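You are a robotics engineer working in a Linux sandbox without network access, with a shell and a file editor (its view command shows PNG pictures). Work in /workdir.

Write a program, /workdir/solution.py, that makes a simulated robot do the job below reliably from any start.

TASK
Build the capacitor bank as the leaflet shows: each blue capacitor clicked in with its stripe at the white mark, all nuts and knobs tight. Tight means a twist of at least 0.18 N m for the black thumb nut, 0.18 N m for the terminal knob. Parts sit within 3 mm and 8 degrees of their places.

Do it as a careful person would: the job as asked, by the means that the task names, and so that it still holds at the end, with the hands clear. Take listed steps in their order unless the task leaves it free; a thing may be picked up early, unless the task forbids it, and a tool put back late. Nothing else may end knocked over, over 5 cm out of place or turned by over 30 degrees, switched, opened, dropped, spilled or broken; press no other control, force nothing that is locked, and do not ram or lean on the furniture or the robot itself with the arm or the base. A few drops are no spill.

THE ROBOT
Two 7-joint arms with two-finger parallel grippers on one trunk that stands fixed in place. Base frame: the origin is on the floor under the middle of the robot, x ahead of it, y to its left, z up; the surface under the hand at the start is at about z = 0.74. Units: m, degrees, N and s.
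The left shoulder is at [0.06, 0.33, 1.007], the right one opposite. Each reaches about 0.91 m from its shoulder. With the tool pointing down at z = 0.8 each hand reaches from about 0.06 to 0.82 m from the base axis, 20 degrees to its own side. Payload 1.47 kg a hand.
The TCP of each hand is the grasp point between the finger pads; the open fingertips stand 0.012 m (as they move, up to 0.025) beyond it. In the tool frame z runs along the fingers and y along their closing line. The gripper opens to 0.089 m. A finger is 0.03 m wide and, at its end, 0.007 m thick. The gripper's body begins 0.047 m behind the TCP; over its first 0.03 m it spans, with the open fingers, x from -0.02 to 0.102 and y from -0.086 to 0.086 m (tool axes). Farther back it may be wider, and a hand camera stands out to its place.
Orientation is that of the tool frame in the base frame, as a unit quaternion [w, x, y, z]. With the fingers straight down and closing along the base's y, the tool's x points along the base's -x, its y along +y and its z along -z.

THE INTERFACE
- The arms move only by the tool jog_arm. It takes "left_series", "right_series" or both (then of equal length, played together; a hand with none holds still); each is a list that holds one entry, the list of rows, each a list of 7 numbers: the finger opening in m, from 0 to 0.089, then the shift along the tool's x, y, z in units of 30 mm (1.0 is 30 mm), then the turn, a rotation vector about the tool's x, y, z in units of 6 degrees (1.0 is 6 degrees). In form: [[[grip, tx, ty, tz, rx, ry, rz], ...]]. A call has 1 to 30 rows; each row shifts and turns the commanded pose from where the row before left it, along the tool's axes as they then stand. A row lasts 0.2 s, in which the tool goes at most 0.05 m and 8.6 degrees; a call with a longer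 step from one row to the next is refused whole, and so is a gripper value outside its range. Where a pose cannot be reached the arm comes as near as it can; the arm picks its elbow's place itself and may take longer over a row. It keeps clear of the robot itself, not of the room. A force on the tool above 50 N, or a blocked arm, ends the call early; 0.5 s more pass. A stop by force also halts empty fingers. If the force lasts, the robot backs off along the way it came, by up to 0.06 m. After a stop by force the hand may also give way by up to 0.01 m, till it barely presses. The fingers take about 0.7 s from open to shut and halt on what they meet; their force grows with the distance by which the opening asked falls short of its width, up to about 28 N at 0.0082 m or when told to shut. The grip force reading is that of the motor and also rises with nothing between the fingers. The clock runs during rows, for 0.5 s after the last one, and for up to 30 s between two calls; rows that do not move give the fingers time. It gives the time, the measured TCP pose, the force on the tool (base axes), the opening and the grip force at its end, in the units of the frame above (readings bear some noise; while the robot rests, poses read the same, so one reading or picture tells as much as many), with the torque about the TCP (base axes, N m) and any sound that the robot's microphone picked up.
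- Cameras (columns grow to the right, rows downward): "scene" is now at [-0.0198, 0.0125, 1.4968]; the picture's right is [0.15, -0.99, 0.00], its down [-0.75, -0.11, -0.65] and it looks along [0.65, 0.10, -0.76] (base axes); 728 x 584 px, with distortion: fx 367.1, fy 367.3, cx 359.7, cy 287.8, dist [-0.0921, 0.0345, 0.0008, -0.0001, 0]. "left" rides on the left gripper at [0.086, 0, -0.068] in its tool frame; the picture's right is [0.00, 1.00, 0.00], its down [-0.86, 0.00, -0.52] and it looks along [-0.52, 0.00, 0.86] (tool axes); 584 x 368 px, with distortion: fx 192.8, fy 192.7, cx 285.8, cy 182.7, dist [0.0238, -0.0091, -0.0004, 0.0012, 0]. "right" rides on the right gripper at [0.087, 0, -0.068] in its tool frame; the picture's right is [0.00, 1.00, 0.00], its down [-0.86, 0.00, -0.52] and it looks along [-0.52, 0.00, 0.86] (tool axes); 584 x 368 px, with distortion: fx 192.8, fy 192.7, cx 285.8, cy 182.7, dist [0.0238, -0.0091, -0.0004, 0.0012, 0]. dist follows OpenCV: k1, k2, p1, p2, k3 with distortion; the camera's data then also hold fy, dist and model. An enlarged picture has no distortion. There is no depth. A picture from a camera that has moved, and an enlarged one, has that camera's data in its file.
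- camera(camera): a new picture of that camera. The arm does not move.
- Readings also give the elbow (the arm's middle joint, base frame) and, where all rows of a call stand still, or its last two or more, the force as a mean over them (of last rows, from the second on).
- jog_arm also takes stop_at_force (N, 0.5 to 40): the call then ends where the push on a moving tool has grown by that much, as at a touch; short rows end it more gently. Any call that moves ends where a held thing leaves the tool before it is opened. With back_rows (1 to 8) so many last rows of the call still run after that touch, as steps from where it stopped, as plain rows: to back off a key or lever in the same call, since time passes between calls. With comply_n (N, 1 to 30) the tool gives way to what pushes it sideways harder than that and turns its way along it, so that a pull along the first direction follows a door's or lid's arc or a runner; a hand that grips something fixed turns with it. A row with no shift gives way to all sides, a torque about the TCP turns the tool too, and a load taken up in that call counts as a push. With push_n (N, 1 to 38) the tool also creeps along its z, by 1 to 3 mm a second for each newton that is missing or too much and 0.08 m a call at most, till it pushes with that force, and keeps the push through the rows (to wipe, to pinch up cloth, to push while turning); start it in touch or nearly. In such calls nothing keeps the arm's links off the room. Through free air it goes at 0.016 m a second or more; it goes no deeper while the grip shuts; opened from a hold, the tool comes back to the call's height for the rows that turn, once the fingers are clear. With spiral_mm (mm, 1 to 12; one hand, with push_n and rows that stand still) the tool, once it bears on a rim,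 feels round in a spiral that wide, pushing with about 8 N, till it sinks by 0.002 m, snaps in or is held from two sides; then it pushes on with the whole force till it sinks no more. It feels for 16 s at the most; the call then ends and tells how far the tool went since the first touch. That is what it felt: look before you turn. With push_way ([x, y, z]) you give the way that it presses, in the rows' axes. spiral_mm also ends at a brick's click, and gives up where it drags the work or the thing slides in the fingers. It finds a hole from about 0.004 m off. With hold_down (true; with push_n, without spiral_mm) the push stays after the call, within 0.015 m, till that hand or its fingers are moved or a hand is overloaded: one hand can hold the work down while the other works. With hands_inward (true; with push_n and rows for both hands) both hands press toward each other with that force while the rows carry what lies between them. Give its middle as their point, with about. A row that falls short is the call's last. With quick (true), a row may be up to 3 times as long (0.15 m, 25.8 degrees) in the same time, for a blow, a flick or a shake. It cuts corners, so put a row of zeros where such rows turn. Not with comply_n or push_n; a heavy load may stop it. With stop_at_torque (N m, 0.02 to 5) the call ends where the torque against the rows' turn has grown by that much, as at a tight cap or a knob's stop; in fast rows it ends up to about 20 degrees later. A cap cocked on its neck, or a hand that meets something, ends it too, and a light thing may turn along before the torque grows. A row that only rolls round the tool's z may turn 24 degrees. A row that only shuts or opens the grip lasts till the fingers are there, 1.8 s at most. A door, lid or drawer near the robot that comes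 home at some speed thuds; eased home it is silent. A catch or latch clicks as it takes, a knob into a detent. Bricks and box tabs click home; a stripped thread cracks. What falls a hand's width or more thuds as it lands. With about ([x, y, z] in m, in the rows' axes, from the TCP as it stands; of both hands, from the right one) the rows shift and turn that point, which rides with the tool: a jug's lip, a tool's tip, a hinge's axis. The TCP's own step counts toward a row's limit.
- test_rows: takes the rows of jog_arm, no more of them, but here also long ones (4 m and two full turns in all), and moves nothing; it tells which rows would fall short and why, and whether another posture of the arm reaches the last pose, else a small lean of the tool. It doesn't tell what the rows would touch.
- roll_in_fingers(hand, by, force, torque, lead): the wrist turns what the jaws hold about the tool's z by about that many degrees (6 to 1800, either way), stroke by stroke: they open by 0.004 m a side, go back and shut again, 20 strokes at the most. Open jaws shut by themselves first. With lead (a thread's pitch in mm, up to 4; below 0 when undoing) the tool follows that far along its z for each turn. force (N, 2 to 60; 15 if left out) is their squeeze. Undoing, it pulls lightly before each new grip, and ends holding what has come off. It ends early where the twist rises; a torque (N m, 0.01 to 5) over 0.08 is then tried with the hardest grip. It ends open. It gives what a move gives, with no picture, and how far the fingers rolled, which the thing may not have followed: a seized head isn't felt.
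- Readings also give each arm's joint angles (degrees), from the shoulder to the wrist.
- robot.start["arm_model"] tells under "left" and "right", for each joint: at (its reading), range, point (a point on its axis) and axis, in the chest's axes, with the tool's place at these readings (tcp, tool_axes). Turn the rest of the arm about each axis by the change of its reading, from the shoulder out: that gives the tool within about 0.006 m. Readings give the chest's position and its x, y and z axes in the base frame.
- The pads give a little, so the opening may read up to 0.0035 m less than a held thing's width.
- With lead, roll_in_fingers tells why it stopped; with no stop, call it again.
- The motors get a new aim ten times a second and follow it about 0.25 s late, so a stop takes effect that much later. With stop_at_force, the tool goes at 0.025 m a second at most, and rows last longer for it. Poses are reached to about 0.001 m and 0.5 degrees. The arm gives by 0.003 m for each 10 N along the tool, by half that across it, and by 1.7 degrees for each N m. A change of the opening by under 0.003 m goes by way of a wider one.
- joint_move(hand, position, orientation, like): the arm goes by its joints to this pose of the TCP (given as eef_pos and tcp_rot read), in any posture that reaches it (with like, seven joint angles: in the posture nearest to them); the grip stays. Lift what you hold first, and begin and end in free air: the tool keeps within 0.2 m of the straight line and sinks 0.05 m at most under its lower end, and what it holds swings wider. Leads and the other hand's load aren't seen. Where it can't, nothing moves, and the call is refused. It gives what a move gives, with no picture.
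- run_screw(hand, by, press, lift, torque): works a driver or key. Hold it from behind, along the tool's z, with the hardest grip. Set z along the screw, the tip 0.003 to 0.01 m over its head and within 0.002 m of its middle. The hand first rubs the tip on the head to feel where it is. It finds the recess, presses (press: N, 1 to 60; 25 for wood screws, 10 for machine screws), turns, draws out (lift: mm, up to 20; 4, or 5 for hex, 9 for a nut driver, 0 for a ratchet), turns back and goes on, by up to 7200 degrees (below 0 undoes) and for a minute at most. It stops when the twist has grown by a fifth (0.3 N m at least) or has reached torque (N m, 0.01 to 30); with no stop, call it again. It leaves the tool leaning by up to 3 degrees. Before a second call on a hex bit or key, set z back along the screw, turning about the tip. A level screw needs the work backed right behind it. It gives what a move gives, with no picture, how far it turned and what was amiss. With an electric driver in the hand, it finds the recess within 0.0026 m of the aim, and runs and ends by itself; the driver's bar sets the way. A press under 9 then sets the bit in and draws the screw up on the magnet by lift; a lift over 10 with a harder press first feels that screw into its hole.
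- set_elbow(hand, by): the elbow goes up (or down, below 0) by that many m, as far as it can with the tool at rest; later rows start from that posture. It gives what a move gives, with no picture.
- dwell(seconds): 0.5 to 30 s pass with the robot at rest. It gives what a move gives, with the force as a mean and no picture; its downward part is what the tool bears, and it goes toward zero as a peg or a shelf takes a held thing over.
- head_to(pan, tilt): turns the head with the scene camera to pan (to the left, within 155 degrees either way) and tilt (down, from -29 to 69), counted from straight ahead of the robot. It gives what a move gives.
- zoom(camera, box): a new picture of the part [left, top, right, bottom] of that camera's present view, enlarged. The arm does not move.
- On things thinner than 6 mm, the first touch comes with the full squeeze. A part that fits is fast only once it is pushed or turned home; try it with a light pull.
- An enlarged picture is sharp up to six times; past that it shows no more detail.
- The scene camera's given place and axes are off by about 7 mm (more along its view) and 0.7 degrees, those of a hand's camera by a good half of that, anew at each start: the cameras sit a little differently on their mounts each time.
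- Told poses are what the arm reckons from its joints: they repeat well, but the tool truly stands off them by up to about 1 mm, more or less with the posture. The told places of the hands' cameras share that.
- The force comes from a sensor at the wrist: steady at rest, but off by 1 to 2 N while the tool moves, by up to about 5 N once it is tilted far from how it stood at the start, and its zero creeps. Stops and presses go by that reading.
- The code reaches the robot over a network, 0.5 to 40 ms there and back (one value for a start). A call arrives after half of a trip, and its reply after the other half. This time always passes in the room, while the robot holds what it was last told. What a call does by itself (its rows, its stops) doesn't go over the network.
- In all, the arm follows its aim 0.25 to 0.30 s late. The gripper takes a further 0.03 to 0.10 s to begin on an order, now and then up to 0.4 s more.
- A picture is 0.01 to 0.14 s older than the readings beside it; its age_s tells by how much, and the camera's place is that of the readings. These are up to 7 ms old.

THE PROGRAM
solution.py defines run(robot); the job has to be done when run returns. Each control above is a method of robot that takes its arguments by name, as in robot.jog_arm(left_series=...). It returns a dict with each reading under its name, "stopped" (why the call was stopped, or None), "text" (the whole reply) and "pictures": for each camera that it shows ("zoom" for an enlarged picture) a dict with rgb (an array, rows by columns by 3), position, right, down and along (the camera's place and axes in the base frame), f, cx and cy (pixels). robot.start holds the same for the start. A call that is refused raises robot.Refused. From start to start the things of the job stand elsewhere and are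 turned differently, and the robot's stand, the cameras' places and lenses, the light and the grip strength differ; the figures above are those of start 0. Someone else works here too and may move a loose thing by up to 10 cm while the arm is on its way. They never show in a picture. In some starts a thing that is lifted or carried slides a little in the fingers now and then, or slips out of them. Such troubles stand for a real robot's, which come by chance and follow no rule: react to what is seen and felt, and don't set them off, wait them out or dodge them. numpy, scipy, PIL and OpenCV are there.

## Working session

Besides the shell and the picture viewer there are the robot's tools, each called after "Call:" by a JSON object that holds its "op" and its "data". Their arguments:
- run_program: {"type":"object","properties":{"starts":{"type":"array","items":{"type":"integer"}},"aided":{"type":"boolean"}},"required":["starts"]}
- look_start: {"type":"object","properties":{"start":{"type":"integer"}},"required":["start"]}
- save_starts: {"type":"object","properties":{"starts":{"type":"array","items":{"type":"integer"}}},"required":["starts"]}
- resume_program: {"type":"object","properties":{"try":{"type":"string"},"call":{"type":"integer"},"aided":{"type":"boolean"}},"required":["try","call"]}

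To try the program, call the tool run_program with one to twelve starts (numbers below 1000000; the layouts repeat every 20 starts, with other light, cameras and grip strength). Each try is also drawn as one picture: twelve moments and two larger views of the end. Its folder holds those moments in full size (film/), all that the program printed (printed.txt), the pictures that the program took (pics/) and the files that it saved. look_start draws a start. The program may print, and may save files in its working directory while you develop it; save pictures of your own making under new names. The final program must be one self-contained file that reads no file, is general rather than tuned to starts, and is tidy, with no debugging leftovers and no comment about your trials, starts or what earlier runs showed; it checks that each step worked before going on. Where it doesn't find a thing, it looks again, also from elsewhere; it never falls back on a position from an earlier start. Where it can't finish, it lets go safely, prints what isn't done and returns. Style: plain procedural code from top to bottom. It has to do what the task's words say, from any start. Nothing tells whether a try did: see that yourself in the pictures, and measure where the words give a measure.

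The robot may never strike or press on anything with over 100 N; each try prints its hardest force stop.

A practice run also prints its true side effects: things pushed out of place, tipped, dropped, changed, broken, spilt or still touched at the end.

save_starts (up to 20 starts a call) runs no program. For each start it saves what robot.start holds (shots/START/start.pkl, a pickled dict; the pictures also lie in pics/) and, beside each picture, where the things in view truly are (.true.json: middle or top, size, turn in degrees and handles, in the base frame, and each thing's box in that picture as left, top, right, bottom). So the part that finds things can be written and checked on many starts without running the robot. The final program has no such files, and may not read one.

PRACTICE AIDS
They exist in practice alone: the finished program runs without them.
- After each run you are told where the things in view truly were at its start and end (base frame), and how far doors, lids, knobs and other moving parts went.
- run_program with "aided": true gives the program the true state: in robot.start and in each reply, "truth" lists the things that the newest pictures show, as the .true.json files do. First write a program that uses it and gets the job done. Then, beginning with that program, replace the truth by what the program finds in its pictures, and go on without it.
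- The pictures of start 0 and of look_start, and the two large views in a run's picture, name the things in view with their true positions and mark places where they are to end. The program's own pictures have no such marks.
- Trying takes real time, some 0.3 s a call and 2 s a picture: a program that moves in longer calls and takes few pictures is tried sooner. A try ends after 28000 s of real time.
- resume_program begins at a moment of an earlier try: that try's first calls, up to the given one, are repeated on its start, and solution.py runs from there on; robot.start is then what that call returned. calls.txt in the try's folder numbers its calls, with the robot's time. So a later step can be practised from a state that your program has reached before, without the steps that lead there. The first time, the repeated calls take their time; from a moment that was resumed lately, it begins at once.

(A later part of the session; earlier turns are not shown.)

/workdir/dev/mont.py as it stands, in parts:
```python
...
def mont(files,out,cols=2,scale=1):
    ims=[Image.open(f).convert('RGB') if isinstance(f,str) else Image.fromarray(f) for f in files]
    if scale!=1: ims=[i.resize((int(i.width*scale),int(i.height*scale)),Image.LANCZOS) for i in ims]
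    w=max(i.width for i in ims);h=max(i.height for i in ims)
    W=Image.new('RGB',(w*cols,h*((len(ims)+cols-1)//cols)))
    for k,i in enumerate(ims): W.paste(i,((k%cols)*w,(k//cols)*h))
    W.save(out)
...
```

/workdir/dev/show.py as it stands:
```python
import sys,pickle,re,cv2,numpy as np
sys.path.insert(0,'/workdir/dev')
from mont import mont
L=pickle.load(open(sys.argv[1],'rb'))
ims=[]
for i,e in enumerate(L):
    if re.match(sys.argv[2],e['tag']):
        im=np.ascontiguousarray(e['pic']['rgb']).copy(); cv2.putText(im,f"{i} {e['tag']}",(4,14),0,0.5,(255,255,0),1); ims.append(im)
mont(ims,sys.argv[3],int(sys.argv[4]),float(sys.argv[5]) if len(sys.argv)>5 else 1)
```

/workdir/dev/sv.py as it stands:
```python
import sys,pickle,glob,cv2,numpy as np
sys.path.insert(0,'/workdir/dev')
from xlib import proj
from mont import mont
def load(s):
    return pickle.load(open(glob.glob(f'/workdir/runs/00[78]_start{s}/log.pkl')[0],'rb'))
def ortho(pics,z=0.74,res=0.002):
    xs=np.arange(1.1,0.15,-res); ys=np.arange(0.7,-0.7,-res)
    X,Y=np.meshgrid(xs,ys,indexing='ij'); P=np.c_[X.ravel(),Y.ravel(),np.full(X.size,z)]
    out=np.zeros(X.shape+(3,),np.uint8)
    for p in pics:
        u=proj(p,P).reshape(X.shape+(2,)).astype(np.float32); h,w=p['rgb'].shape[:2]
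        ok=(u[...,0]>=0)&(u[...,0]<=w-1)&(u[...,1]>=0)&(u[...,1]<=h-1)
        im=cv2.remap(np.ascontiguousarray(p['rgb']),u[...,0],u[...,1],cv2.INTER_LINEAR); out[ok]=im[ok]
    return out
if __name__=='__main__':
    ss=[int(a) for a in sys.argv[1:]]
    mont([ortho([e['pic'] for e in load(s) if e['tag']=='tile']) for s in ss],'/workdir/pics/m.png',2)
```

View /workdir/start0/pics/000_scene.png

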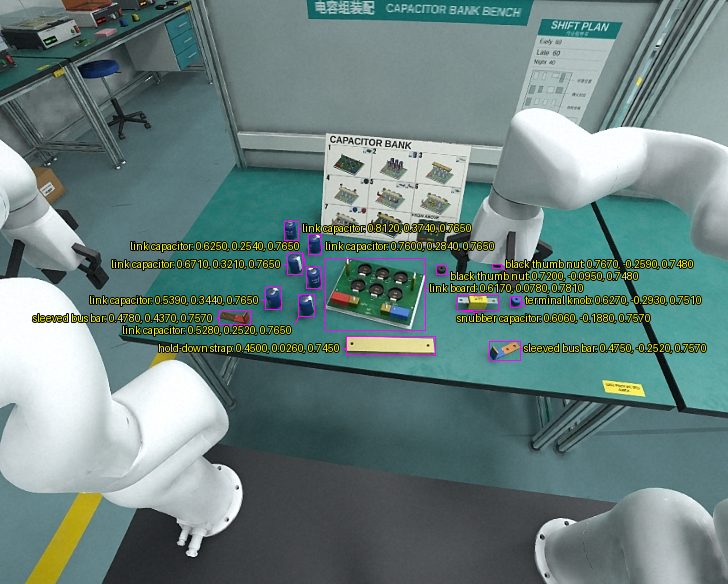

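```bash
cd /workdir; cat dev/mont.py; python3 dev/sv.py 0 2 6 8 14 16; python3 dev/show.py runs/014_start10/log.pkl '.*' pics/a.png 4 0.7; python3 -c "
import pickle
for r in ['004_start10','009_start10','012_start10','013_start10','014_start10','017_start1']:
    L=pickle.load(open('runs/'+r+'/log.pkl','rb')); print(r,[ (i,e['tag']) for i,e in enumerate(L)])
"
```

```text
import sys
from PIL import Image
def mont(files,out,cols=2,scale=1):
    ims=[Image.open(f).convert('RGB') if isinstance(f,str) else Image.fromarray(f) for f in files]
    if scale!=1: ims=[i.resize((int(i.width*scale),int(i.height*scale)),Image.LANCZOS) for i in ims]
    w=max(i.width for i in ims);h=max(i.height for i in ims)
    W=Image.new('RGB',(w*cols,h*((len(ims)+cols-1)//cols)))
    for k,i in enumerate(ims): W.paste(i,((k%cols)*w,(k//cols)*h))
    W.save(out)
if __name__=='__main__':
    mont(sys.argv[4:],sys.argv[1],int(sys.argv[2]),float(sys.argv[3]))
004_start10 [(0, 'board0'), (1, 'red0'), (2, 'blue0'), (3, 'postL0'), (4, 'postR0'), (5, 'cupF0'), (6, 'cupB0'), (7, 'board-60'), (8, 'red-60'), (9, 'blue-60'), (10, 'postL-60'), (11, 'postR-60'), (12, 'cupF-60'), (13, 'cupB-60'), (14, 'board-120'), (15, 'red-120'), (16, 'blue-120'), (17, 'postL-120'), (18, 'postR-120'), (19, 'cupF-120'), (20, 'cupB-120'), (21, 'board-170'), (22, 'red-170'), (23, 'blue-170'), (24, 'postL-170'), (25, 'postR-170'), (26, 'cupF-170'), (27, 'cupB-170'), (28, 'board120'), (29, 'red120'), (30, 'blue120'), (31, 'postL120'), (32, 'postR120'), (33, 'cupF120'), (34, 'cupB120'), (35, 'board60'), (36, 'red60'), (37, 'blue60'), (38, 'postL60'), (39, 'postR60'), (40, 'cupF60'), (41, 'cupB60'), (42, 'cap0'), (43, 'cap-90'), (44, 'cap-170'), (45, 'cap90'), (46, 'strap0'), (47, 'strapL0'), (48, 'strapR0'), (49, 'strap-90'), (50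, 'strapL-90'), (51, 'strapR-90'), (52, 'strap-170'), (53, 'strapL-170'), (54, 'strapR-170'), (55, 'strap90'), (56, 'strapL90'), (57, 'strapR90'), (58, 'barR0'), (59, 'barR-90'), (60, 'barR90'), (61, 'barB0'), (62, 'barB-80'), (63, 'barB90'), (64, 'barB165'), (65, 'snub0'), (66, 'snub-80'), (67, 'snub90'), (68, 'snub165'), (69, 'nut0'), (70, 'nut-80'), (71, 'nut90'), (72, 'nut165'), (73, 'knobA0'), (74, 'knobA-80'), (75, 'knobA90'), (76, 'knobA165'), (77, 'knobB0'), (78, 'knobB-80'), (79, 'knobB90'), (80, 'knobB165')]
009_start10 [(0, 'held'), (1, 'heldw'), (2, 'near'), (3, 'in'), (4, 'after'), (5, 'held'), (6, 'heldw'), (7, 'near'), (8, 'in'), (9, 'after'), (10, 'held'), (11, 'heldw'), (12, 'near'), (13, 'in'), (14, 'after')]
012_start10 [(0, 'held'), (1, 'held'), (2, 'held'), (3, 'strap'), (4, 'strapA'), (5, 'strapB'), (6, 'strapA'), (7, 'strapB'), (8, 'strap')]
013_start10 [(0, 'held'), (1, 'near'), (2, 'on'), (3, 'rolled'), (4, 'rolled'), (5, 'rolled'), (6, 'after'), (7, 'held'), (8, 'near'), (9, 'on'), (10, 'spi'), (11, 'rolled'), (12, 'rolled'), (13, 'rolled'), (14, 'after')]
014_start10 [(0, 'held'), (1, 'near'), (2, 'on'), (3, 'after'), (4, 'held'), (5, 'near'), (6, 'on'), (7, 'after'), (8, 'held'), (9, 'near'), (10, 'on'), (11, 'after'), (12, 'held'), (13, 'near'), (14, 'on'), (15, 'rolled'), (16, 'held'), (17, 'near'), (18, 'on'), (19, 'rolled'), (20, 'end')]
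017_start1 [(0, 'cup'), (1, 'cup'), (2, 'in'), (3, 'pulled'), (4, 'in'), (5, 'pulled'), (6, 'in'), (7, 'pulled'), (8, 'released'), (9, 'pulled'), (10, 'drop'), (11, 'drop'), (12, 'drop'), (13, 'drop')]
```

View /workdir/pics/m.png

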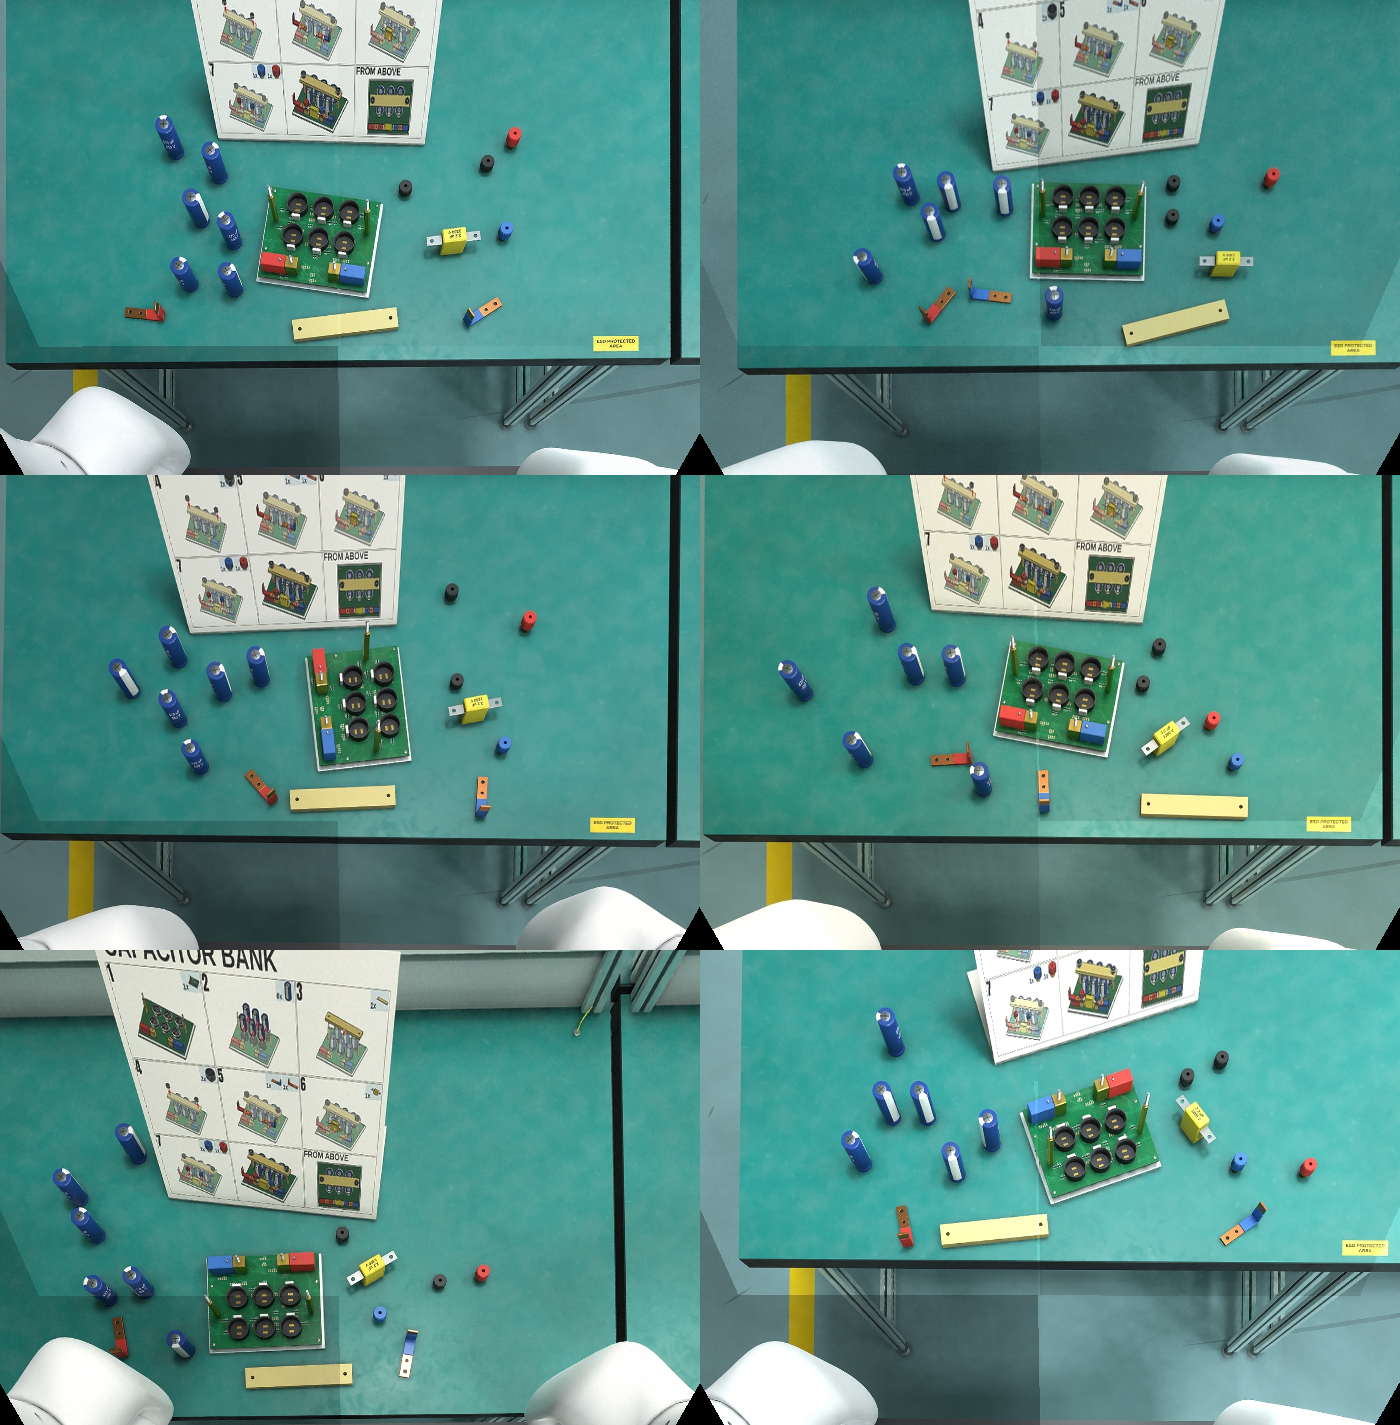

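View /workdir/pics/a.png

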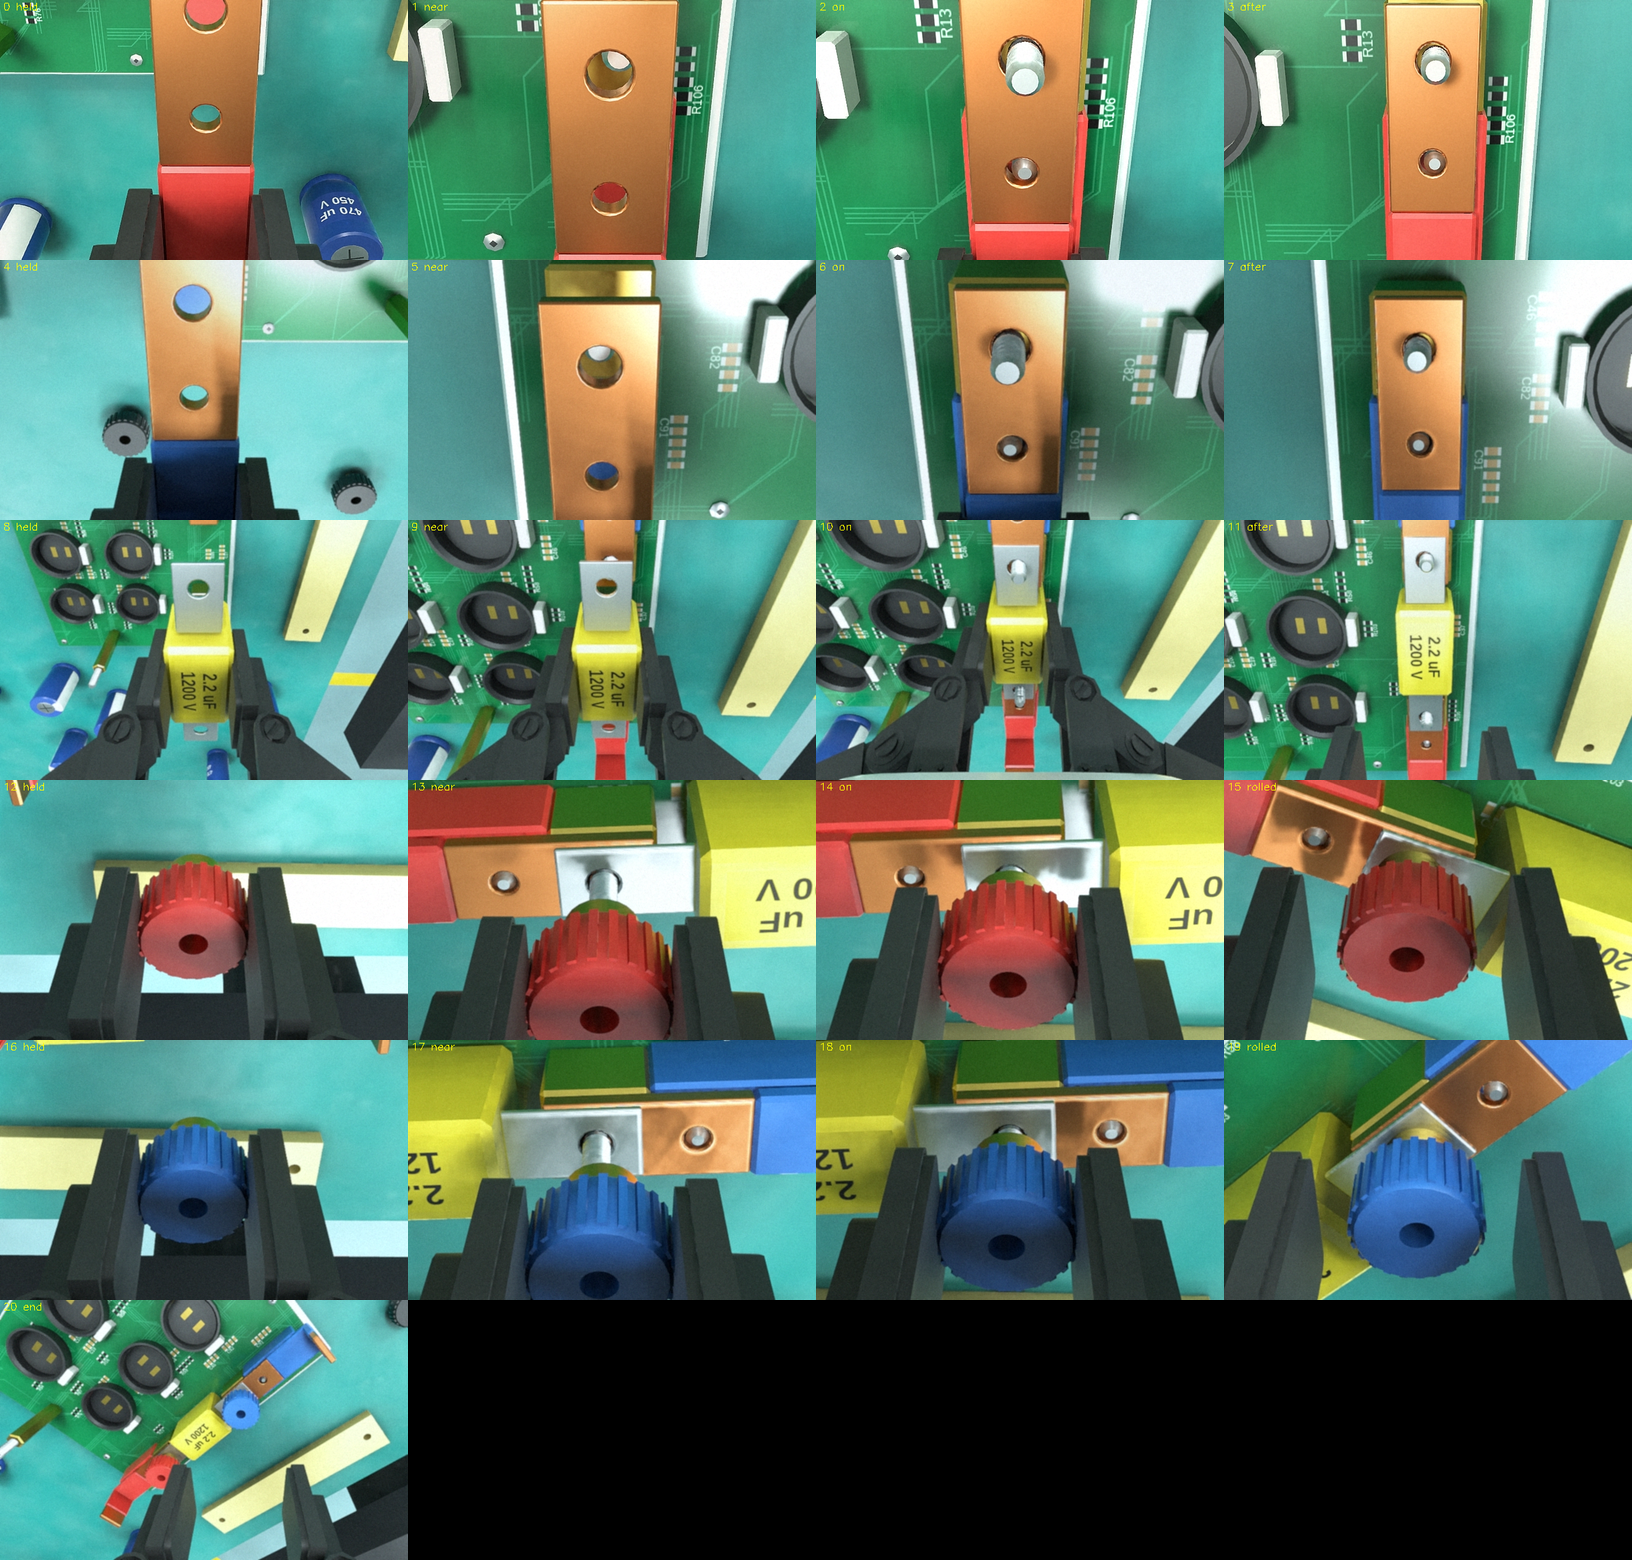

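```bash
cd /workdir; python3 - <<'E'
import pickle,sys,cv2,numpy as np
sys.path.insert(0,'dev')
from mont import mont
ims=[]
for r,ii in [('004_start10',[0,3,5,42,46,47,58,65,69,73]),('009_start10',[0,2,3,4,5]),('012_start10',[0,3,4,8]),('013_start10',[0,1,2,6]),('017_start1',[0,2,10,11,12])]:
    L=pickle.load(open('runs/'+r+'/log.pkl','rb'))
    for i in ii:
        im=np.ascontiguousarray(L[i]['pic']['rgb']).copy(); cv2.putText(im,f"{r[:3]} {i} {L[i]['tag']}",(4,18),0,0.7,(255,255,0),2); ims.append(im)
mont(ims,'pics/a.png',4,0.7)
E
python3 -c "
import pickle
s=pickle.load(open('/workdir/shots/0/start.pkl','rb'))
print(s.keys()); print(s['arm_model']); print({k:v for k,v in s['pictures']['left'].items() if k!='rgb'})
import json; print(open('/workdir/shots/0/pics/000_scene.true.json').read()[:1800])
"
```

```text
dict_keys(['stopped', 'text', 'time_s', 'left_eef_pos', 'left_tcp_rot', 'left_force', 'left_torque', 'left_gripper_width', 'left_gripper_force', 'left_joint angles', 'left_elbow', 'right_eef_pos', 'right_tcp_rot', 'right_force', 'right_torque', 'right_gripper_width', 'right_gripper_force', 'right_joint angles', 'right_elbow', 'chest position', 'chest axes', 'head pan, tilt', 'pictures', 'arm_model'])
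{'left': {'at': [-55.12, -15.16, 7.67, 122.64, 2.09, 72.45, 131.63], 'range': [[-175.0, 175.0], [-116.0, 118.0], [-175.0, 175.0], [-3.0, 181.0], [-175.0, 175.0], [-95.0, 178.0], [-175.0, 175.0]], 'point': [[0.06, 0.33, 0.0], [0.06, 0.33, 0.0], [0.0162, 0.2671, 0.2828], [0.0506, 0.3043, 0.2964], [0.2853, 0.5639, 0.2667], [0.2853, 0.5639, 0.2667], [0.3358, 0.6206, 0.1697]], 'axis': [[0.0, 0.0, -1.0], [-0.8203, 0.5719, 0.0], [0.1496, 0.2146, -0.9652], [-0.7393, 0.6724, 0.0349], [-0.6335, -0.7122, 0.3022], [-0.7471, 0.6647, 0.0002], [0.0007, 0.0005, 1.0]], 'slides': [False, False, False, False, False, False, False], 'tcp': [0.3357, 0.6205, 0.0199], 'tool_axes': [[-1.0, 0.0005, 0.0007], [0.0005, 1.0, -0.0005], [-0.0007, -0.0005, -1.0]]}, 'right': {'at': [83.36, -16.74, -50.17, 116.13, -13.21, 75.09, -142.14], 'range': [[-175.0, 175.0], [-116.0, 118.0], [-175.0, 175.0], [-3.0, 181.0], [-175.0, 175.0], [-95.0, 178.0], [-175.0, 175.0]], 'point': [[0.06, -0.33, 0.0], [0.06, -0.33, 0.0], [0.0502, -0.4138, 0.2806], [0.094, -0.3865, 0.2903], [0.3815, -0.1854, 0.2755], [0.3815, -0.1854, 0.2755], [0.4416, -0.1387, 0.1786]], 'axis': [[0.0, 0.0, 1.0], [-0.9933, 0.1156, 0.0], [-0.0333, -0.286, 0.9576], [-0.5512, 0.8045, 0.2211], [0.7632, 0.5933, -0.2562], [-0.6137, 0.7896, 0.0003], [0.0007, 0.0009, -1.0]], 'slides': [False, False, False, False, False, False, False], 'tcp': [0.4417, -0.1386, 0.0288], 'tool_axes': [[-1.0, 0.0001, -0.0007], [0.0001, 1.0, 0.0009], [0.0007, 0.0009, -1.0]]}}
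{'position': array([0.25  , 0.6198, 1.0946]), 'right': array([ 2.0e-04,  1.0e+00, -1.3e-03]), 'down': array([8.561e-01, 5.000e-04, 5.169e-01]), 'along': array([ 0.5169, -0.0012, -0.8561]), 'f': 192.8, 'cx': 285.8, 'cy': 182.7, 'fy': 192.7, 'dist': array([ 0.0238, -0.0091, -0.0004,  0.0012,  0.    ]), 'model': 'radial', 'age_s': 0.014}
{"time_s": 0.0, "things": [{"name": "link board", "centre": [0.617, 0.078, 0.781], "size": [0.232, 0.192, 0.082], "yaw": -99.0, "tilt": 0, "foot_top_z": [0.74, 0.822], "box": [325, 258, 425, 330]}, {"name": "hold-down strap", "centre": [0.45, 0.026, 0.745], "size": [0.212, 0.04, 0.01], "yaw": -84.0, "tilt": 0, "foot_top_z": [0.74, 0.75], "box": [346, 336, 435, 355]}, {"name": "sleeved bus bar", "centre": [0.478, 0.437, 0.757], "size": [0.081, 0.021, 0.034], "yaw": -96.0, "tilt": 0, "foot_top_z": [0.74, 0.774], "box": [219, 310, 250, 324]}, {"name": "sleeved bus bar", "centre": [0.475, -0.252, 0.757], "size": [0.081, 0.021, 0.034], "yaw": 122.0, "tilt": 0, "foot_top_z": [0.74, 0.774], "box": [489, 341, 520, 360]}, {"name": "snubber capacitor", "centre": [0.606, -0.188, 0.757], "size": [0.106, 0.026, 0.034], "yaw": 96.0, "tilt": 0, "foot_top_z": [0.74, 0.774], "box": [457, 295, 498, 310]}, {"name": "link capacitor", "centre": [0.671, 0.321, 0.765], "size": [0.035, 0.035, 0.05], "yaw": -4.0, "tilt": 0, "foot_top_z": [0.74, 0.79], "box": [287, 253, 302, 274]}, {"name": "link capacitor", "centre": [0.812, 0.374, 0.765], "size": [0.035, 0.035, 0.05], "yaw": 93.0, "tilt": 0, "foot_top_z": [0.74, 0.79], "box": [284, 221, 298, 240]}, {"name": "link capacitor", "centre": [0.76, 0.284, 0.765], "size": [0.035, 0.035, 0.05], "yaw": 41.0, "tilt": 0, "foot_top_z": [0.74, 0.79], "box": [308, 234, 321, 254]}, {"name": "link capacitor", "centre": [0.625, 0.254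, 0.765], "size": [0.035, 0.035, 0.05], "yaw": 129.0, "tilt": 0, "foot_top_z": [0.74, 0.79], "box": [306, 267, 321, 288]}, {"name": "link capacitor", "centre": [0.528, 0.252, 0.765], "size": [0.035, 0.035, 0.05], "yaw": 26.0, "tilt": 0, "foot_top_z": [0.74, 0.79], "box": [298, 294, 314, 316]}, {"name": "link capacitor", "centre": [0
```

View /workdir/pics/a.png

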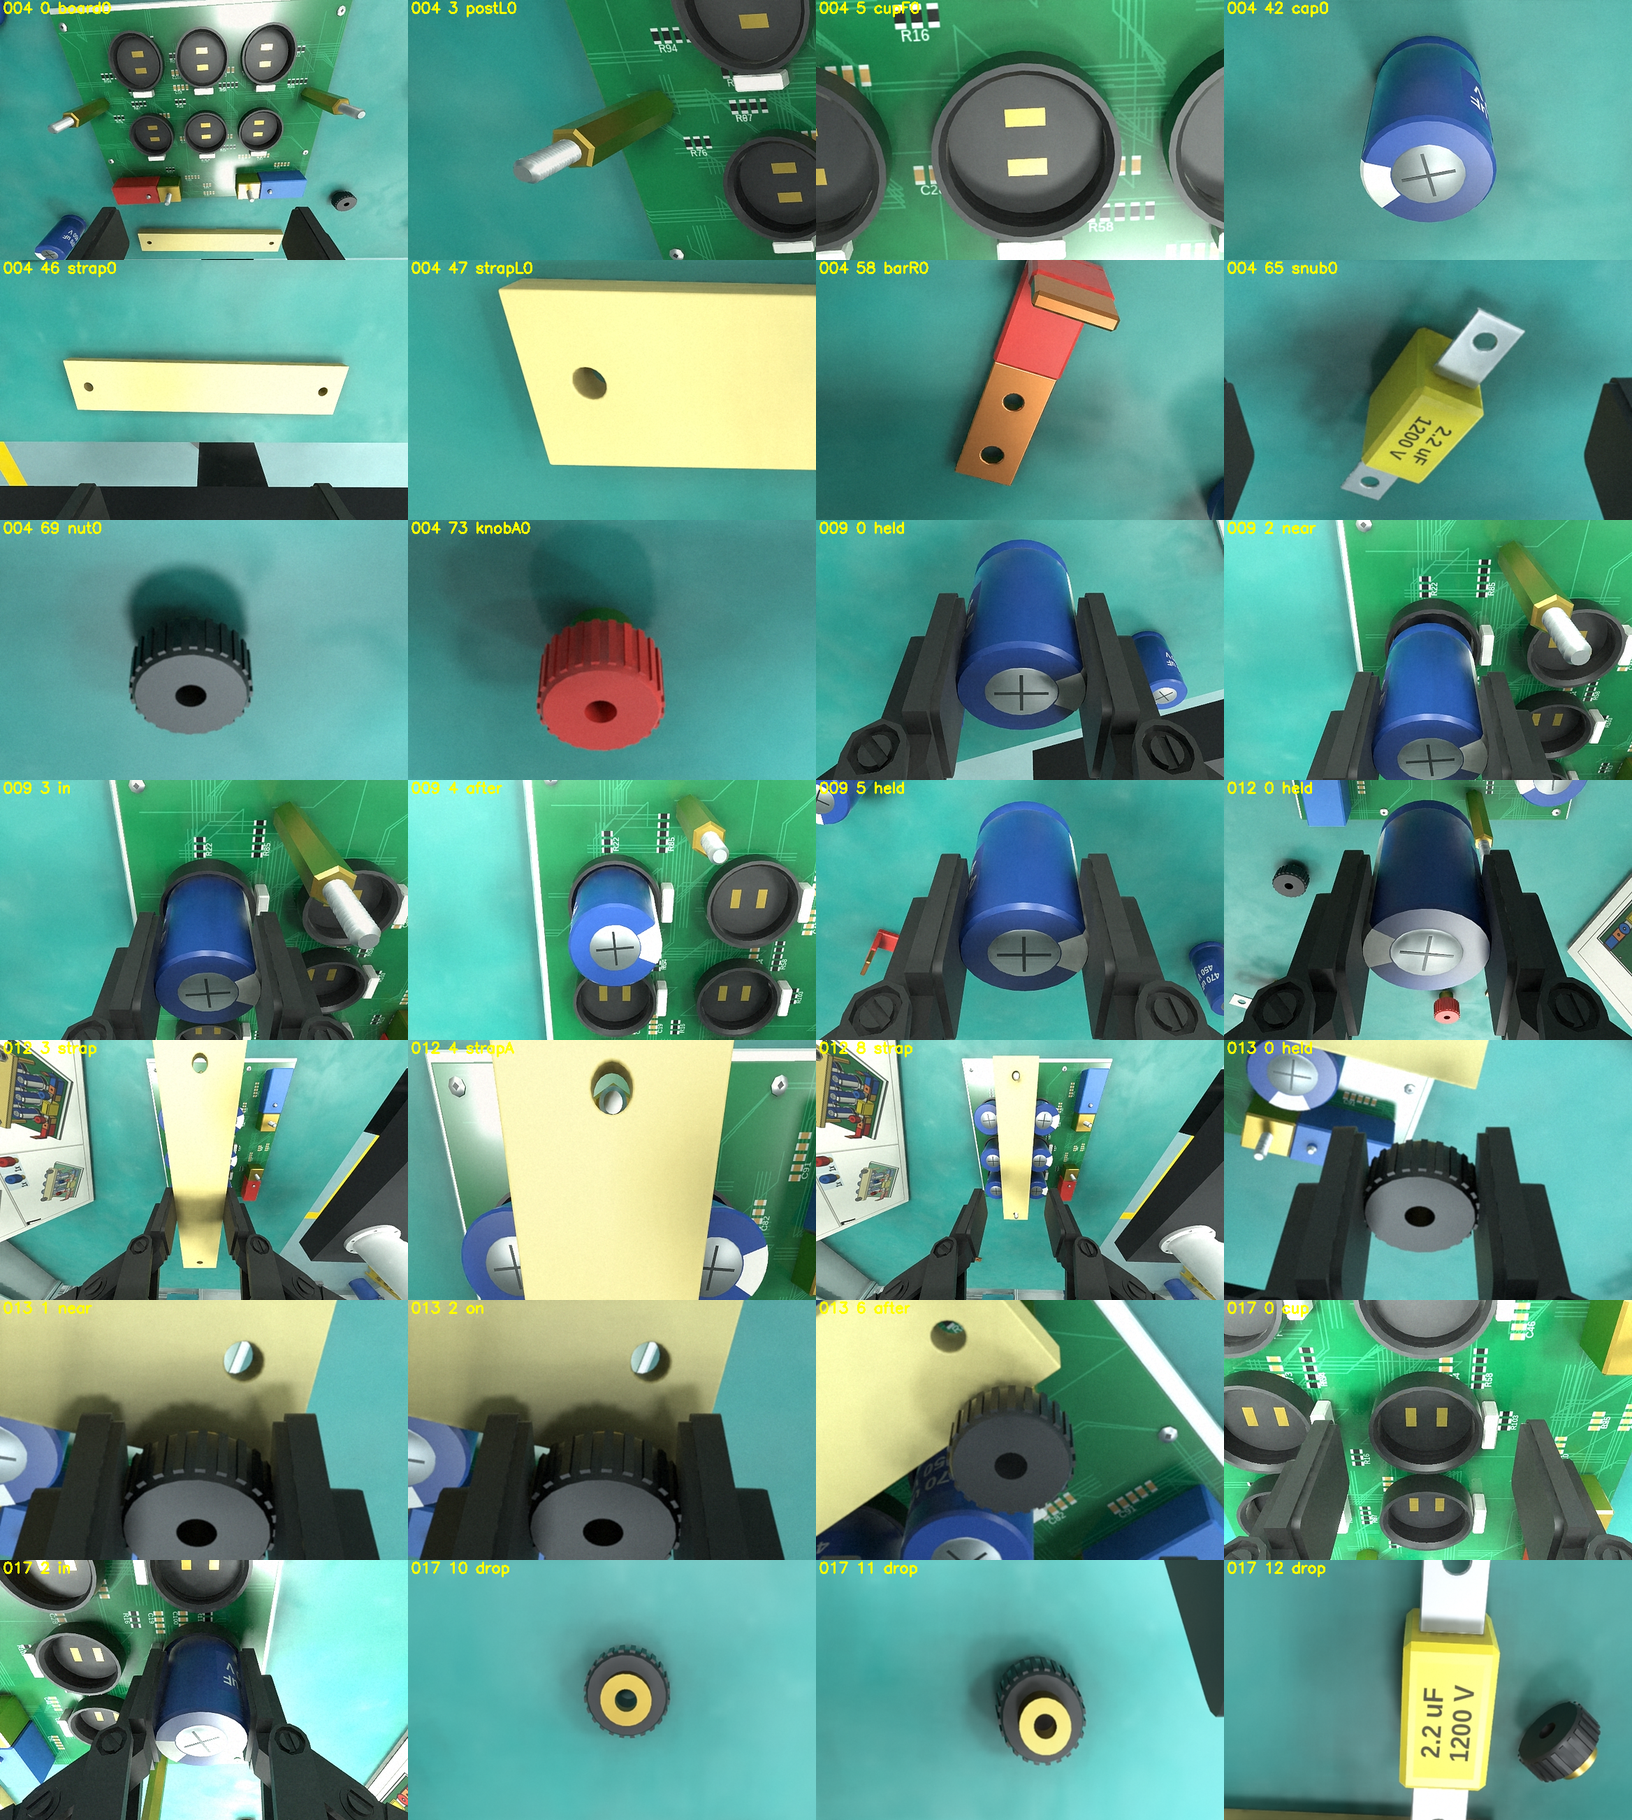

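```bash
cd /workdir; cat dev/m_board.py dev/m_parts.py dev/m_parts2.py; cat dev/e5.py | head -20; grep -n "roll\|on:" runs/013_start10/printed.txt | cut -c1-330 | head -12; grep -n "roll\|on:" runs/014_start10/printed.txt | cut -c1-330| tail -9
```

```text
from meas import *
C,Rb,tb=pickle.load(open('/workdir/dev/cams.pkl','rb'))
tb=tb+[0,0,0.008]
dims=dict(px=52,y0=-4,y1=58,pg=6,pw=4.5,ph=2,pz=14.2,cr=21,cz=24,crb=21,zp=14,mw=8,my0=-26,my1=-21,mz=24,bx0=55,bx1=102,by=-67,bw=11,bz=34,bw2=11,bx2=102,bzb=14,
  sx=43,sy=-67,sz=48.7,sr=2,qx=92,qy=27,qz=82,qr=2,nx=65,nz=36.8,nr=1.5,Px=116,Py0=-94.5,Py1=97.5,Pz=0,Bx=110,By0=-88.5,By1=91.5,gx=32,gw=10,gz=34,scx=103,scy0=-33,scy1=84,scr=2.8,scz=14.5)
def model(d):
    E=[]
    for x in(-d['px'],0,d['px']):
        for y in(d['y0'],d['y1']):
            for s in(-1,1): E.append(rect(x-d['pw'],x+d['pw'],y+s*d['pg']-d['ph'],y+s*d['pg']+d['ph'],d['pz'],LIGHT,0,2))
            E.append(ring(x,y,d['cz'],d['cr'],DARK,-1,24,-60,240)); E.append(ring(x,y,d['zp'],d['crb'],DARK,1,24,-60,240))
            E.append(rect(x-d['mw'],x+d['mw'],y+d['my0'],y+d['my1'],d['mz'],LIGHT,-1,3))
    for s,w in((-1,RED),(1,BLUE)):
        x0,x1=sorted((s*d['bx0'],s*d['bx1'])); E.append(rect(x0,x1,d['by']-d['bw'],d['by']+d['bw'],d['bz'],w,-1,8,'fb'+'lr'[s>0]))
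        x0,x1=sorted((s*d['bx0'],s*d['bx2'])); E.append(rect(x0,x1,d['by']-d['bw2'],d['by']+d['bw2'],d['bzb'],w,1,8,'fb'+'lr'[s>0]))
        x0,x1=sorted((s*d['gx'],s*d['bx0'])); E.append(rect(x0,x1,d['by']-d['gw'],d['by']+d['gw'],d['gz'],WARM,-1,6,'fb'+'rl'[s>0]))
        E.append(ring(s*d['sx'],d['sy'],d['sz'],d['sr'],LIGHT,-1,16)*[1,1,1,1,1,1,0,0,0,1]+[0,0,0,0,0,0,.3,0,.7,0])
        E.append(ring(s*d['qx'],d['qy'],d['qz'],d['qr'],LIGHT,-1,16))
        for y in(d['scy0'],d['scy1']): E.append(ring(s*d['scx'],y,d['scz'],d['scr'],LIGHT,0,10))
    E.append(rect(-d['Px'],d['Px'],d['Py0'],d['Py1'],d['Pz'],LIGHT,1,20))
    E.append(rect(-d['Bx'],d['Bx'],d['By0'],d['By1'],d['zp'],(-1,0,0),1,20))
    return np.vstack(E)
free=[k for k in dims if k not in('px','y0','pz','nx','nz','nr')]
x=fit(model,dims,free,C[:42],np.r_[tb,Rot.from_matrix(Rb).as_rotvec()],np.array([.01,.01,.01,.01,.01,.1]),pervw=[i//7 for i in range(42)],show=[0,21,1,8,15,29,3,12,33])
from meas import *
C,Rb,tb=pickle.load(open('/workdir/dev/cams.pkl','rb'))
import shutil
def P0(x,y,yaw): return np.array([x,y,0.748,0,0,np.radians(yaw)])
sig=np.array([.01,.01,.0003,.001,.001,.1])
if 'cap' in sys.argv:
    dims=dict(r=17.5,z=49,rb=17.5,zb=1,rd=9.5,zd=50)
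    def model(d): return np.vstack([ring(0,0,d['z'],d['r'],BLUE,-1,60),ring(0,0,d['zb'],d['rb'],BLUE,1,60),ring(0,0,d['zd'],d['rd'],(0,1,-1),0,40)])
    fit(model,dims,list(dims),C[42:46],P0(0.371,0.26,-166),sig*[1,1,1,1,1,.01],Ws=(3,2,1.2,.7,.5,.5),pervw=[0,1,2,3],show=[0,1,2,3],cols=4); shutil.copy('../pics/m.png','../pics/a.png')
    dims=dict(L=106,W=20,z=9.7,hx=92,hr=3.6,hz=10)
    def model(d): return np.vstack([rect(-d['L'],d['L'],-d['W'],d['W'],d['z'],WARM,0,24),ring(d['hx'],0,d['hz'],d['hr'],DARK,0,20),ring(-d['hx'],0,d['hz'],d['hr'],DARK,0,20)])
    fit(model,dims,list(dims),C[46:58],P0(0.337,0.063,-91),sig,Ws=(3,2,1.2,.7,.5,.5),pervw=[i//3 for i in range(12)],show=[0,1,3,4],cols=4); shutil.copy('../pics/m.png','../pics/b.png')
    from tri import tri
    R=Rot.from_euler('z',-19,degrees=True).as_matrix();t=np.array([.685,.464,.748])
    tri('h1',[(58,836,651),(59,1595,586),(60,158,872)],R,t);tri('h2',[(58,866,575),(59,1501,558),(60,262,904)],R,t)
    tri('c1',[(58,784,673),(59,1620,632),(60,119,815)],R,t);tri('c2',[(58,863,693),(59,1658,564),(60,98,897)],R,t)
    tri('s1',[(58,840,515),(59,1435,579),(60,333,881)],R,t);tri('tab1',[(58,896,434),(59,1249,618),(60,514,1016)],R,t);tri('tab2',[(58,1014,467),(59,1270,529),(60,466,1090)],R,t)
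from meas import *
from tri import tri,C
import tri as TT
R=Rot.from_euler('z',-19,degrees=True).as_matrix();t=np.array([.685,.464,.748])
tri('h1',[(58,836,651),(59,1595,586),(60,158,872)],R,t);tri('h2',[(58,866,575),(59,1501,558),(60,262,904)],R,t)
tri('c1',[(58,784,673),(59,1620,632),(60,119,815)],R,t);tri('c2',[(58,863,693),(59,1658,564),(60,98,897)],R,t)
tri('s1',[(58,840,515),(59,1435,579),(60,333,881)],R,t);tri('tab1',[(58,896,434),(59,1249,618),(60,514,1016)],R,t);tri('tab2',[(58,1014,467),(59,1270,529),(60,466,1090)],R,t)
# right camera from hole centres
L=pickle.load(open('/workdir/runs/004_start10/log.pkl','rb'))
def camof(i,ext):
    pic=dict(L[i]['pic']); p,R=L[i]['tool']
    A=R@Rot.from_rotvec(ext[3:]).as_matrix()@R.T@np.column_stack([pic['right'],pic['down'],pic['along']]); pic['position']=pic['position']+R@ext[:3]
    pic['right'],pic['down'],pic['along']=A.T
    return pic
O=[[(61,994,948),(62,1504,825),(63,257,1404),(64,735,1311)],[(61,899,934),(62,1463,909),(63,276,1333),(64,833,1308)],
 [(65,1542,1232),(66,136,1621),(67,1006,1771),(68,1417,1824)],[(65,1377,1433),(66,402,1790),(67,710,1640),(68,1502,1561)],
 [(69,273,995),(70,853,1002),(71,1451,994)],[(73,275,1389),(74,852,1392),(75,1452,1393)],[(77,274,1761),(78,850,1765),(79,1448,1763)]]
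P0=np.array([[.612,-.229,.743],[.612,-.229,.743],[.393,-.274,.765],[.393,-.274,.765],[.419,-.107,.756],[.553,-.273,.763],[.445,-.413,.763]])
def res(x):
    P=x[6:].reshape(-1,3)
    r=[proj(camof(i,x[:6]),P[j])[0]-(u%584,v%372) for j,o in enumerate(O) for i,u,v in o]
    return np.r_[np.concatenate(r)/1.5,(np.linalg.norm(P[0]-P[1])-.022)/1e-4,(np.linalg.norm(P[2]-P[3])-.086)/1e-4,(P[[0,1,4,5,6],2]-[.743,.743,.756,.763,.763])/4e-4,x[3:6]/0.008]
s=least_squares(res,np.r_[np.zeros(6),P0.ravel()],x_scale=1e-3,loss='soft_l1'); x=s.x; print(x[:3]*1e3,np.degrees(x[3:6]),x[6:].reshape(-1,3),np.round(s.fun,1))
CR={i:camof(i,x[:6]) for i in range(61,81)}; pickle.dump(CR,open('camsR.pkl','wb'))

import shutil
sig=np.array([.01,.01,.0003,.001,.001,.1])
def Q(x,y,yaw,z=0.74): return np.array([x,y,z,0,0,np.radians(yaw)])
dims=dict(x0=-40.6,w=9.8,z=3.9,h1=-30.2,r1=3.6,h2=-8.2,r2=3,s0=4,sw=10.5,sz=4,s1=36,sb=0.5,sw2=10.5,t0=36.3,t1=40,tw=9.7,tz=33.6)
def barm(c):
  def model(d): return np.vstack([rect(d['x0'],d['s0'],-d['w'],d['w'],d['z'],WARM,-1,14,'fbl'),ring(d['h1'],0,d['z'],d['r1'],(-1,0,0),0,20),ring(d['h2'],0,d['z'],d['r2'],(-1,0,0),0,20),
    rect(d['s0'],d['s1'],-d['sw'],d['sw'],d['sz'],c,-1,10,'fb'),rect(d['s0'],d['s1'],-d['sw2'],d['sw2'],d['sb'],c,1,10,'fb'),rect(d['t0'],d['t1'],-d['tw'],d['tw'],d['tz'],WARM,-1,6)])
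  return model
fr=[k for k in dims if k not in('h1','s1')]
fit(barm(RED),dims,fr,C[58:61],Q(.6845,.4653,-19,.748),sig,Ws=(2,1.2,.7,.5,.5),pervw=[0,1,2],show=[0,1,2],cols=4); shutil.copy('../pics/m.png','../pics/a.png')
fit(barm(BLUE),dims,fr,[CR[i] for i in range(61,65)],Q(.613,-.2287,78),sig,Ws=(2,1.2,.7,.5,.5),pervw=[0,1,2,3],show=[0,1,2,3],cols=4); shutil.copy('../pics/m.png','../pics/b.png')
dims=dict(L=53,w=9,z=25,hx=43,hr=3.6,bx=23,by=13,bz=32,bx2=23,by2=13,zb=2)
def model(d): return np.vstack([rect(24,d['L'],-d['w'],d['w'],d['z'],LIGHT,-1,10,'frb'),rect(-d['L'],-24,-d['w'],d['w'],d['z'],LIGHT,-1,10,'flb'),ring(d['hx'],0,d['z'],d['hr'],(-1,0,0),0,20),ring(-d['hx'],0,d['z'],d['hr'],(-1,0,0),0,20),
   rect(-d['bx'],d['bx'],-d['by'],d['by'],d['bz'],WARM,-1,12),rect(-d['bx2'],d['bx2'],-d['by2'],d['by2'],d['zb'],WARM,1,12)])
c=(x[12:15]+x[15:18])/2; dims['z']=(c[2]-.74)*1e3
fit(model,dims,list(dims),[CR[i] for i in range(65,69)],Q(c[0],c[1],151),sig,Ws=(2,1.2,.7,.5,.5),pervw=[0,1,2,3],show=[0,1,2,3],cols=4); shutil.copy('../pics/m.png','../pics/c.png')
for j,(i0,H,c,zb) in enumerate(((69,16,DARK,4),(73,23,RED,9),(77,23,BLUE,9))):
    dims=dict(r=12.5,z=H-.5,hr=3.3,hz=H,rb=12.7,zb=zb)
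    def model(d): return np.vstack([ring(0,0,d['z'],d['r'],c,-1,72),ring(0,0,d['hz'],d['hr'],(-.4,-.3,-.4),0,24),ring(0,0,d['zb'],d['rb'],c,1,72)])
    p=x[18+3*j:]
    fit(model,dims,list(dims),[CR[i] for i in range(i0,i0+4)],Q(p[0],p[1],0),sig*[1,1,1,1,1,.01],Ws=(2,1.2,.7,.5,.5),pervw=[0,1,2,3],show=[0,1,2,3],cols=4); shutil.copy('../pics/m.png',f'../pics/d{j}.png')
def run(robot):
    init(robot)
    for h,s in(('left',1),('right',-1)):
        go(h,[0.2,0.72*s,1.02],70*s,0,step=0.048,turn=8.4)
    note(robot.head_to(pan=0,tilt=52))
    c=robot.camera(camera='scene')['pictures']['scene']
    LOG.append(dict(tag='full',pic=c))
    for y in (0.33,-0.33):
        for xs in ((0.2,0.6),(0.55,1.05)):
            u=proj(c,[[x,y+dy,0.74] for x in xs for dy in(-0.35,0.35)])
            lo=np.maximum(u.min(0),0);hi=np.minimum(u.max(0),[728,584])
            pic=robot.zoom(camera='scene',box=[int(lo[0]),int(lo[1]),int(hi[0]),int(hi[1])])['pictures']['zoom']
            LOG.append(dict(tag='tile',pic=pic,truth=None))
    LOG.append(dict(tag='truth',truth=robot.camera(camera='scene')['truth']))
    dump()
4:roll{'by': 720, 'lead': 1, 'torque': 0.25}: t=262.3 p=[553.5 -20.3 105.3] a=[19.  -0.3] F=[0.0, 0.1, -0.2] T=[-0.01, 0.0, 0.01] w=0.0388 gf=0.1 fingers rolled: 720.0 | strokes: 6
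5:roll{'by': 1800, 'lead': 1, 'torque': 0.25}: t=324.0 p=[553.7 -21.2 103.2] a=[-131.7   -0.4] F=[0.3, 0.2, -0.4] T=[-0.03, 0.04, 0.01] w=0.0388 gf=0.1 fingers rolled: 1050.0 | strokes: 7
6:roll{'by': 1800, 'lead': 1, 'torque': 0.25}: t=369.7 p=[553.5 -20.8 101.6] a=[-35.   -0.7] F=[0.0, 0.1, -0.4] T=[0.0, 0.0, 0.01] w=0.0392 gf=0.2 fingers rolled: 491.0 | strokes: 5 | stopped: the twist at the wrist rose to the torque asked for
16:roll{'by': 720, 'lead': 1, 'torque': 0.25}: t=451.4 p=[543.6 160.3 104.6] a=[19.1  1.4] F=[0.3, 0.5, -0.1] T=[-0.05, 0.04, 0.01] w=0.0388 gf=0.1 fingers rolled: 720.0 | strokes: 6
17:roll{'by': 1800, 'lead': 1, 'torque': 0.25}: t=512.7 p=[544.  160.7 101.1] a=[-121.6   -0.5] F=[0.2, 0.4, -0.1] T=[-0.05, 0.02, 0.01] w=0.0384 gf=0.1 fingers rolled: 1040.0 | strokes: 7
18:roll{'by': 1800, 'lead': 1, 'torque': 0.25}: t=556.5 p=[543.7 160.7 100.5] a=[39.   1.1] F=[0.0, 0.5, 0.1] T=[-0.07, -0.01, 0.01] w=0.0392 gf=0.1 fingers rolled: 413.0 | strokes: 5 | stopped: the twist at the wrist rose to the torque asked for
17:roll{'by': 1800, 'lead': 1, 'torque': 0.25}: t=217.9 p=[451.7 110.9  80.7] a=[-140.    -0.1] F=[0.0, 0.0, -0.3] T=[0.01, -0.01, 0.01] w=0.0388 gf=0.1 fingers rolled: 1040.0 | strokes: 7
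18:roll{'by': 1800, 'lead': 1, 'torque': 0.25}: t=277.3 p=[450.9 110.9  77.9] a=[-140.2   -0.8] F=[0.1, 0.0, -0.3] T=[0.01, 0.0, 0.01] w=0.0384 gf=0.0 fingers rolled: 900.0 | strokes: 6
19:roll{'by': 1800, 'lead': 1, 'torque': 0.25}: t=309.7 p=[450.9 111.5  76.8] a=[25.9  0.5] F=[0.1, 0.0, -0.3] T=[0.01, 0.02, 0.01] w=0.0384 gf=0.1 fingers rolled: 233.0 | strokes: 4 | stopped: the twist at the wrist rose to the torque asked for
20:{'stopped': 'the twist at the wrist rose to the torque asked for', 'time_s': 309.7, 'head pan, tilt': [1.7, 53.4], 'fingers rolled': 233.0, 'strokes': 4, 'pictures': {}}
25:roll{'by': 1800, 'lead': 1, 'torque': 1.0}: t=398.7 p=[453.6  25.   80.1] a=[-149.6   -0.4] F=[0.3, 0.2, -0.2] T=[-0.02, 0.05, 0.01] w=0.0388 gf=0.2 fingers rolled: 1050.0 | strokes: 7
26:roll{'by': 1800, 'lead': 1, 'torque': 1.0}: t=458.4 p=[453.6  27.1  79. ] a=[-149.3   -0.3] F=[0.2, 0.4, 0.2] T=[-0.05, 0.02, 0.0] w=0.0388 gf=0.1 fingers rolled: 900.0 | strokes: 6
27:roll{'by': 1800, 'lead': 1, 'torque': 1.0}: t=493.1 p=[452.7  27.1  78.6] a=[-40.5   0.6] F=[0.0, 0.4, 0.3] T=[-0.05, -0.01, 0.0] w=0.0388 gf=0.1 fingers rolled: 218.0 | strokes: 4 | stopped: it turns too hard, or the strokes slip, at about 0.62 N m
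28:{'stopped': 'it turns too hard, or the strokes slip, at about 0.62 N m', 'time_s': 493.1, 'head pan, tilt': [1.7, 53.4], 'fingers rolled': 218.0, 'strokes': 4, 'pictures': {}}
```

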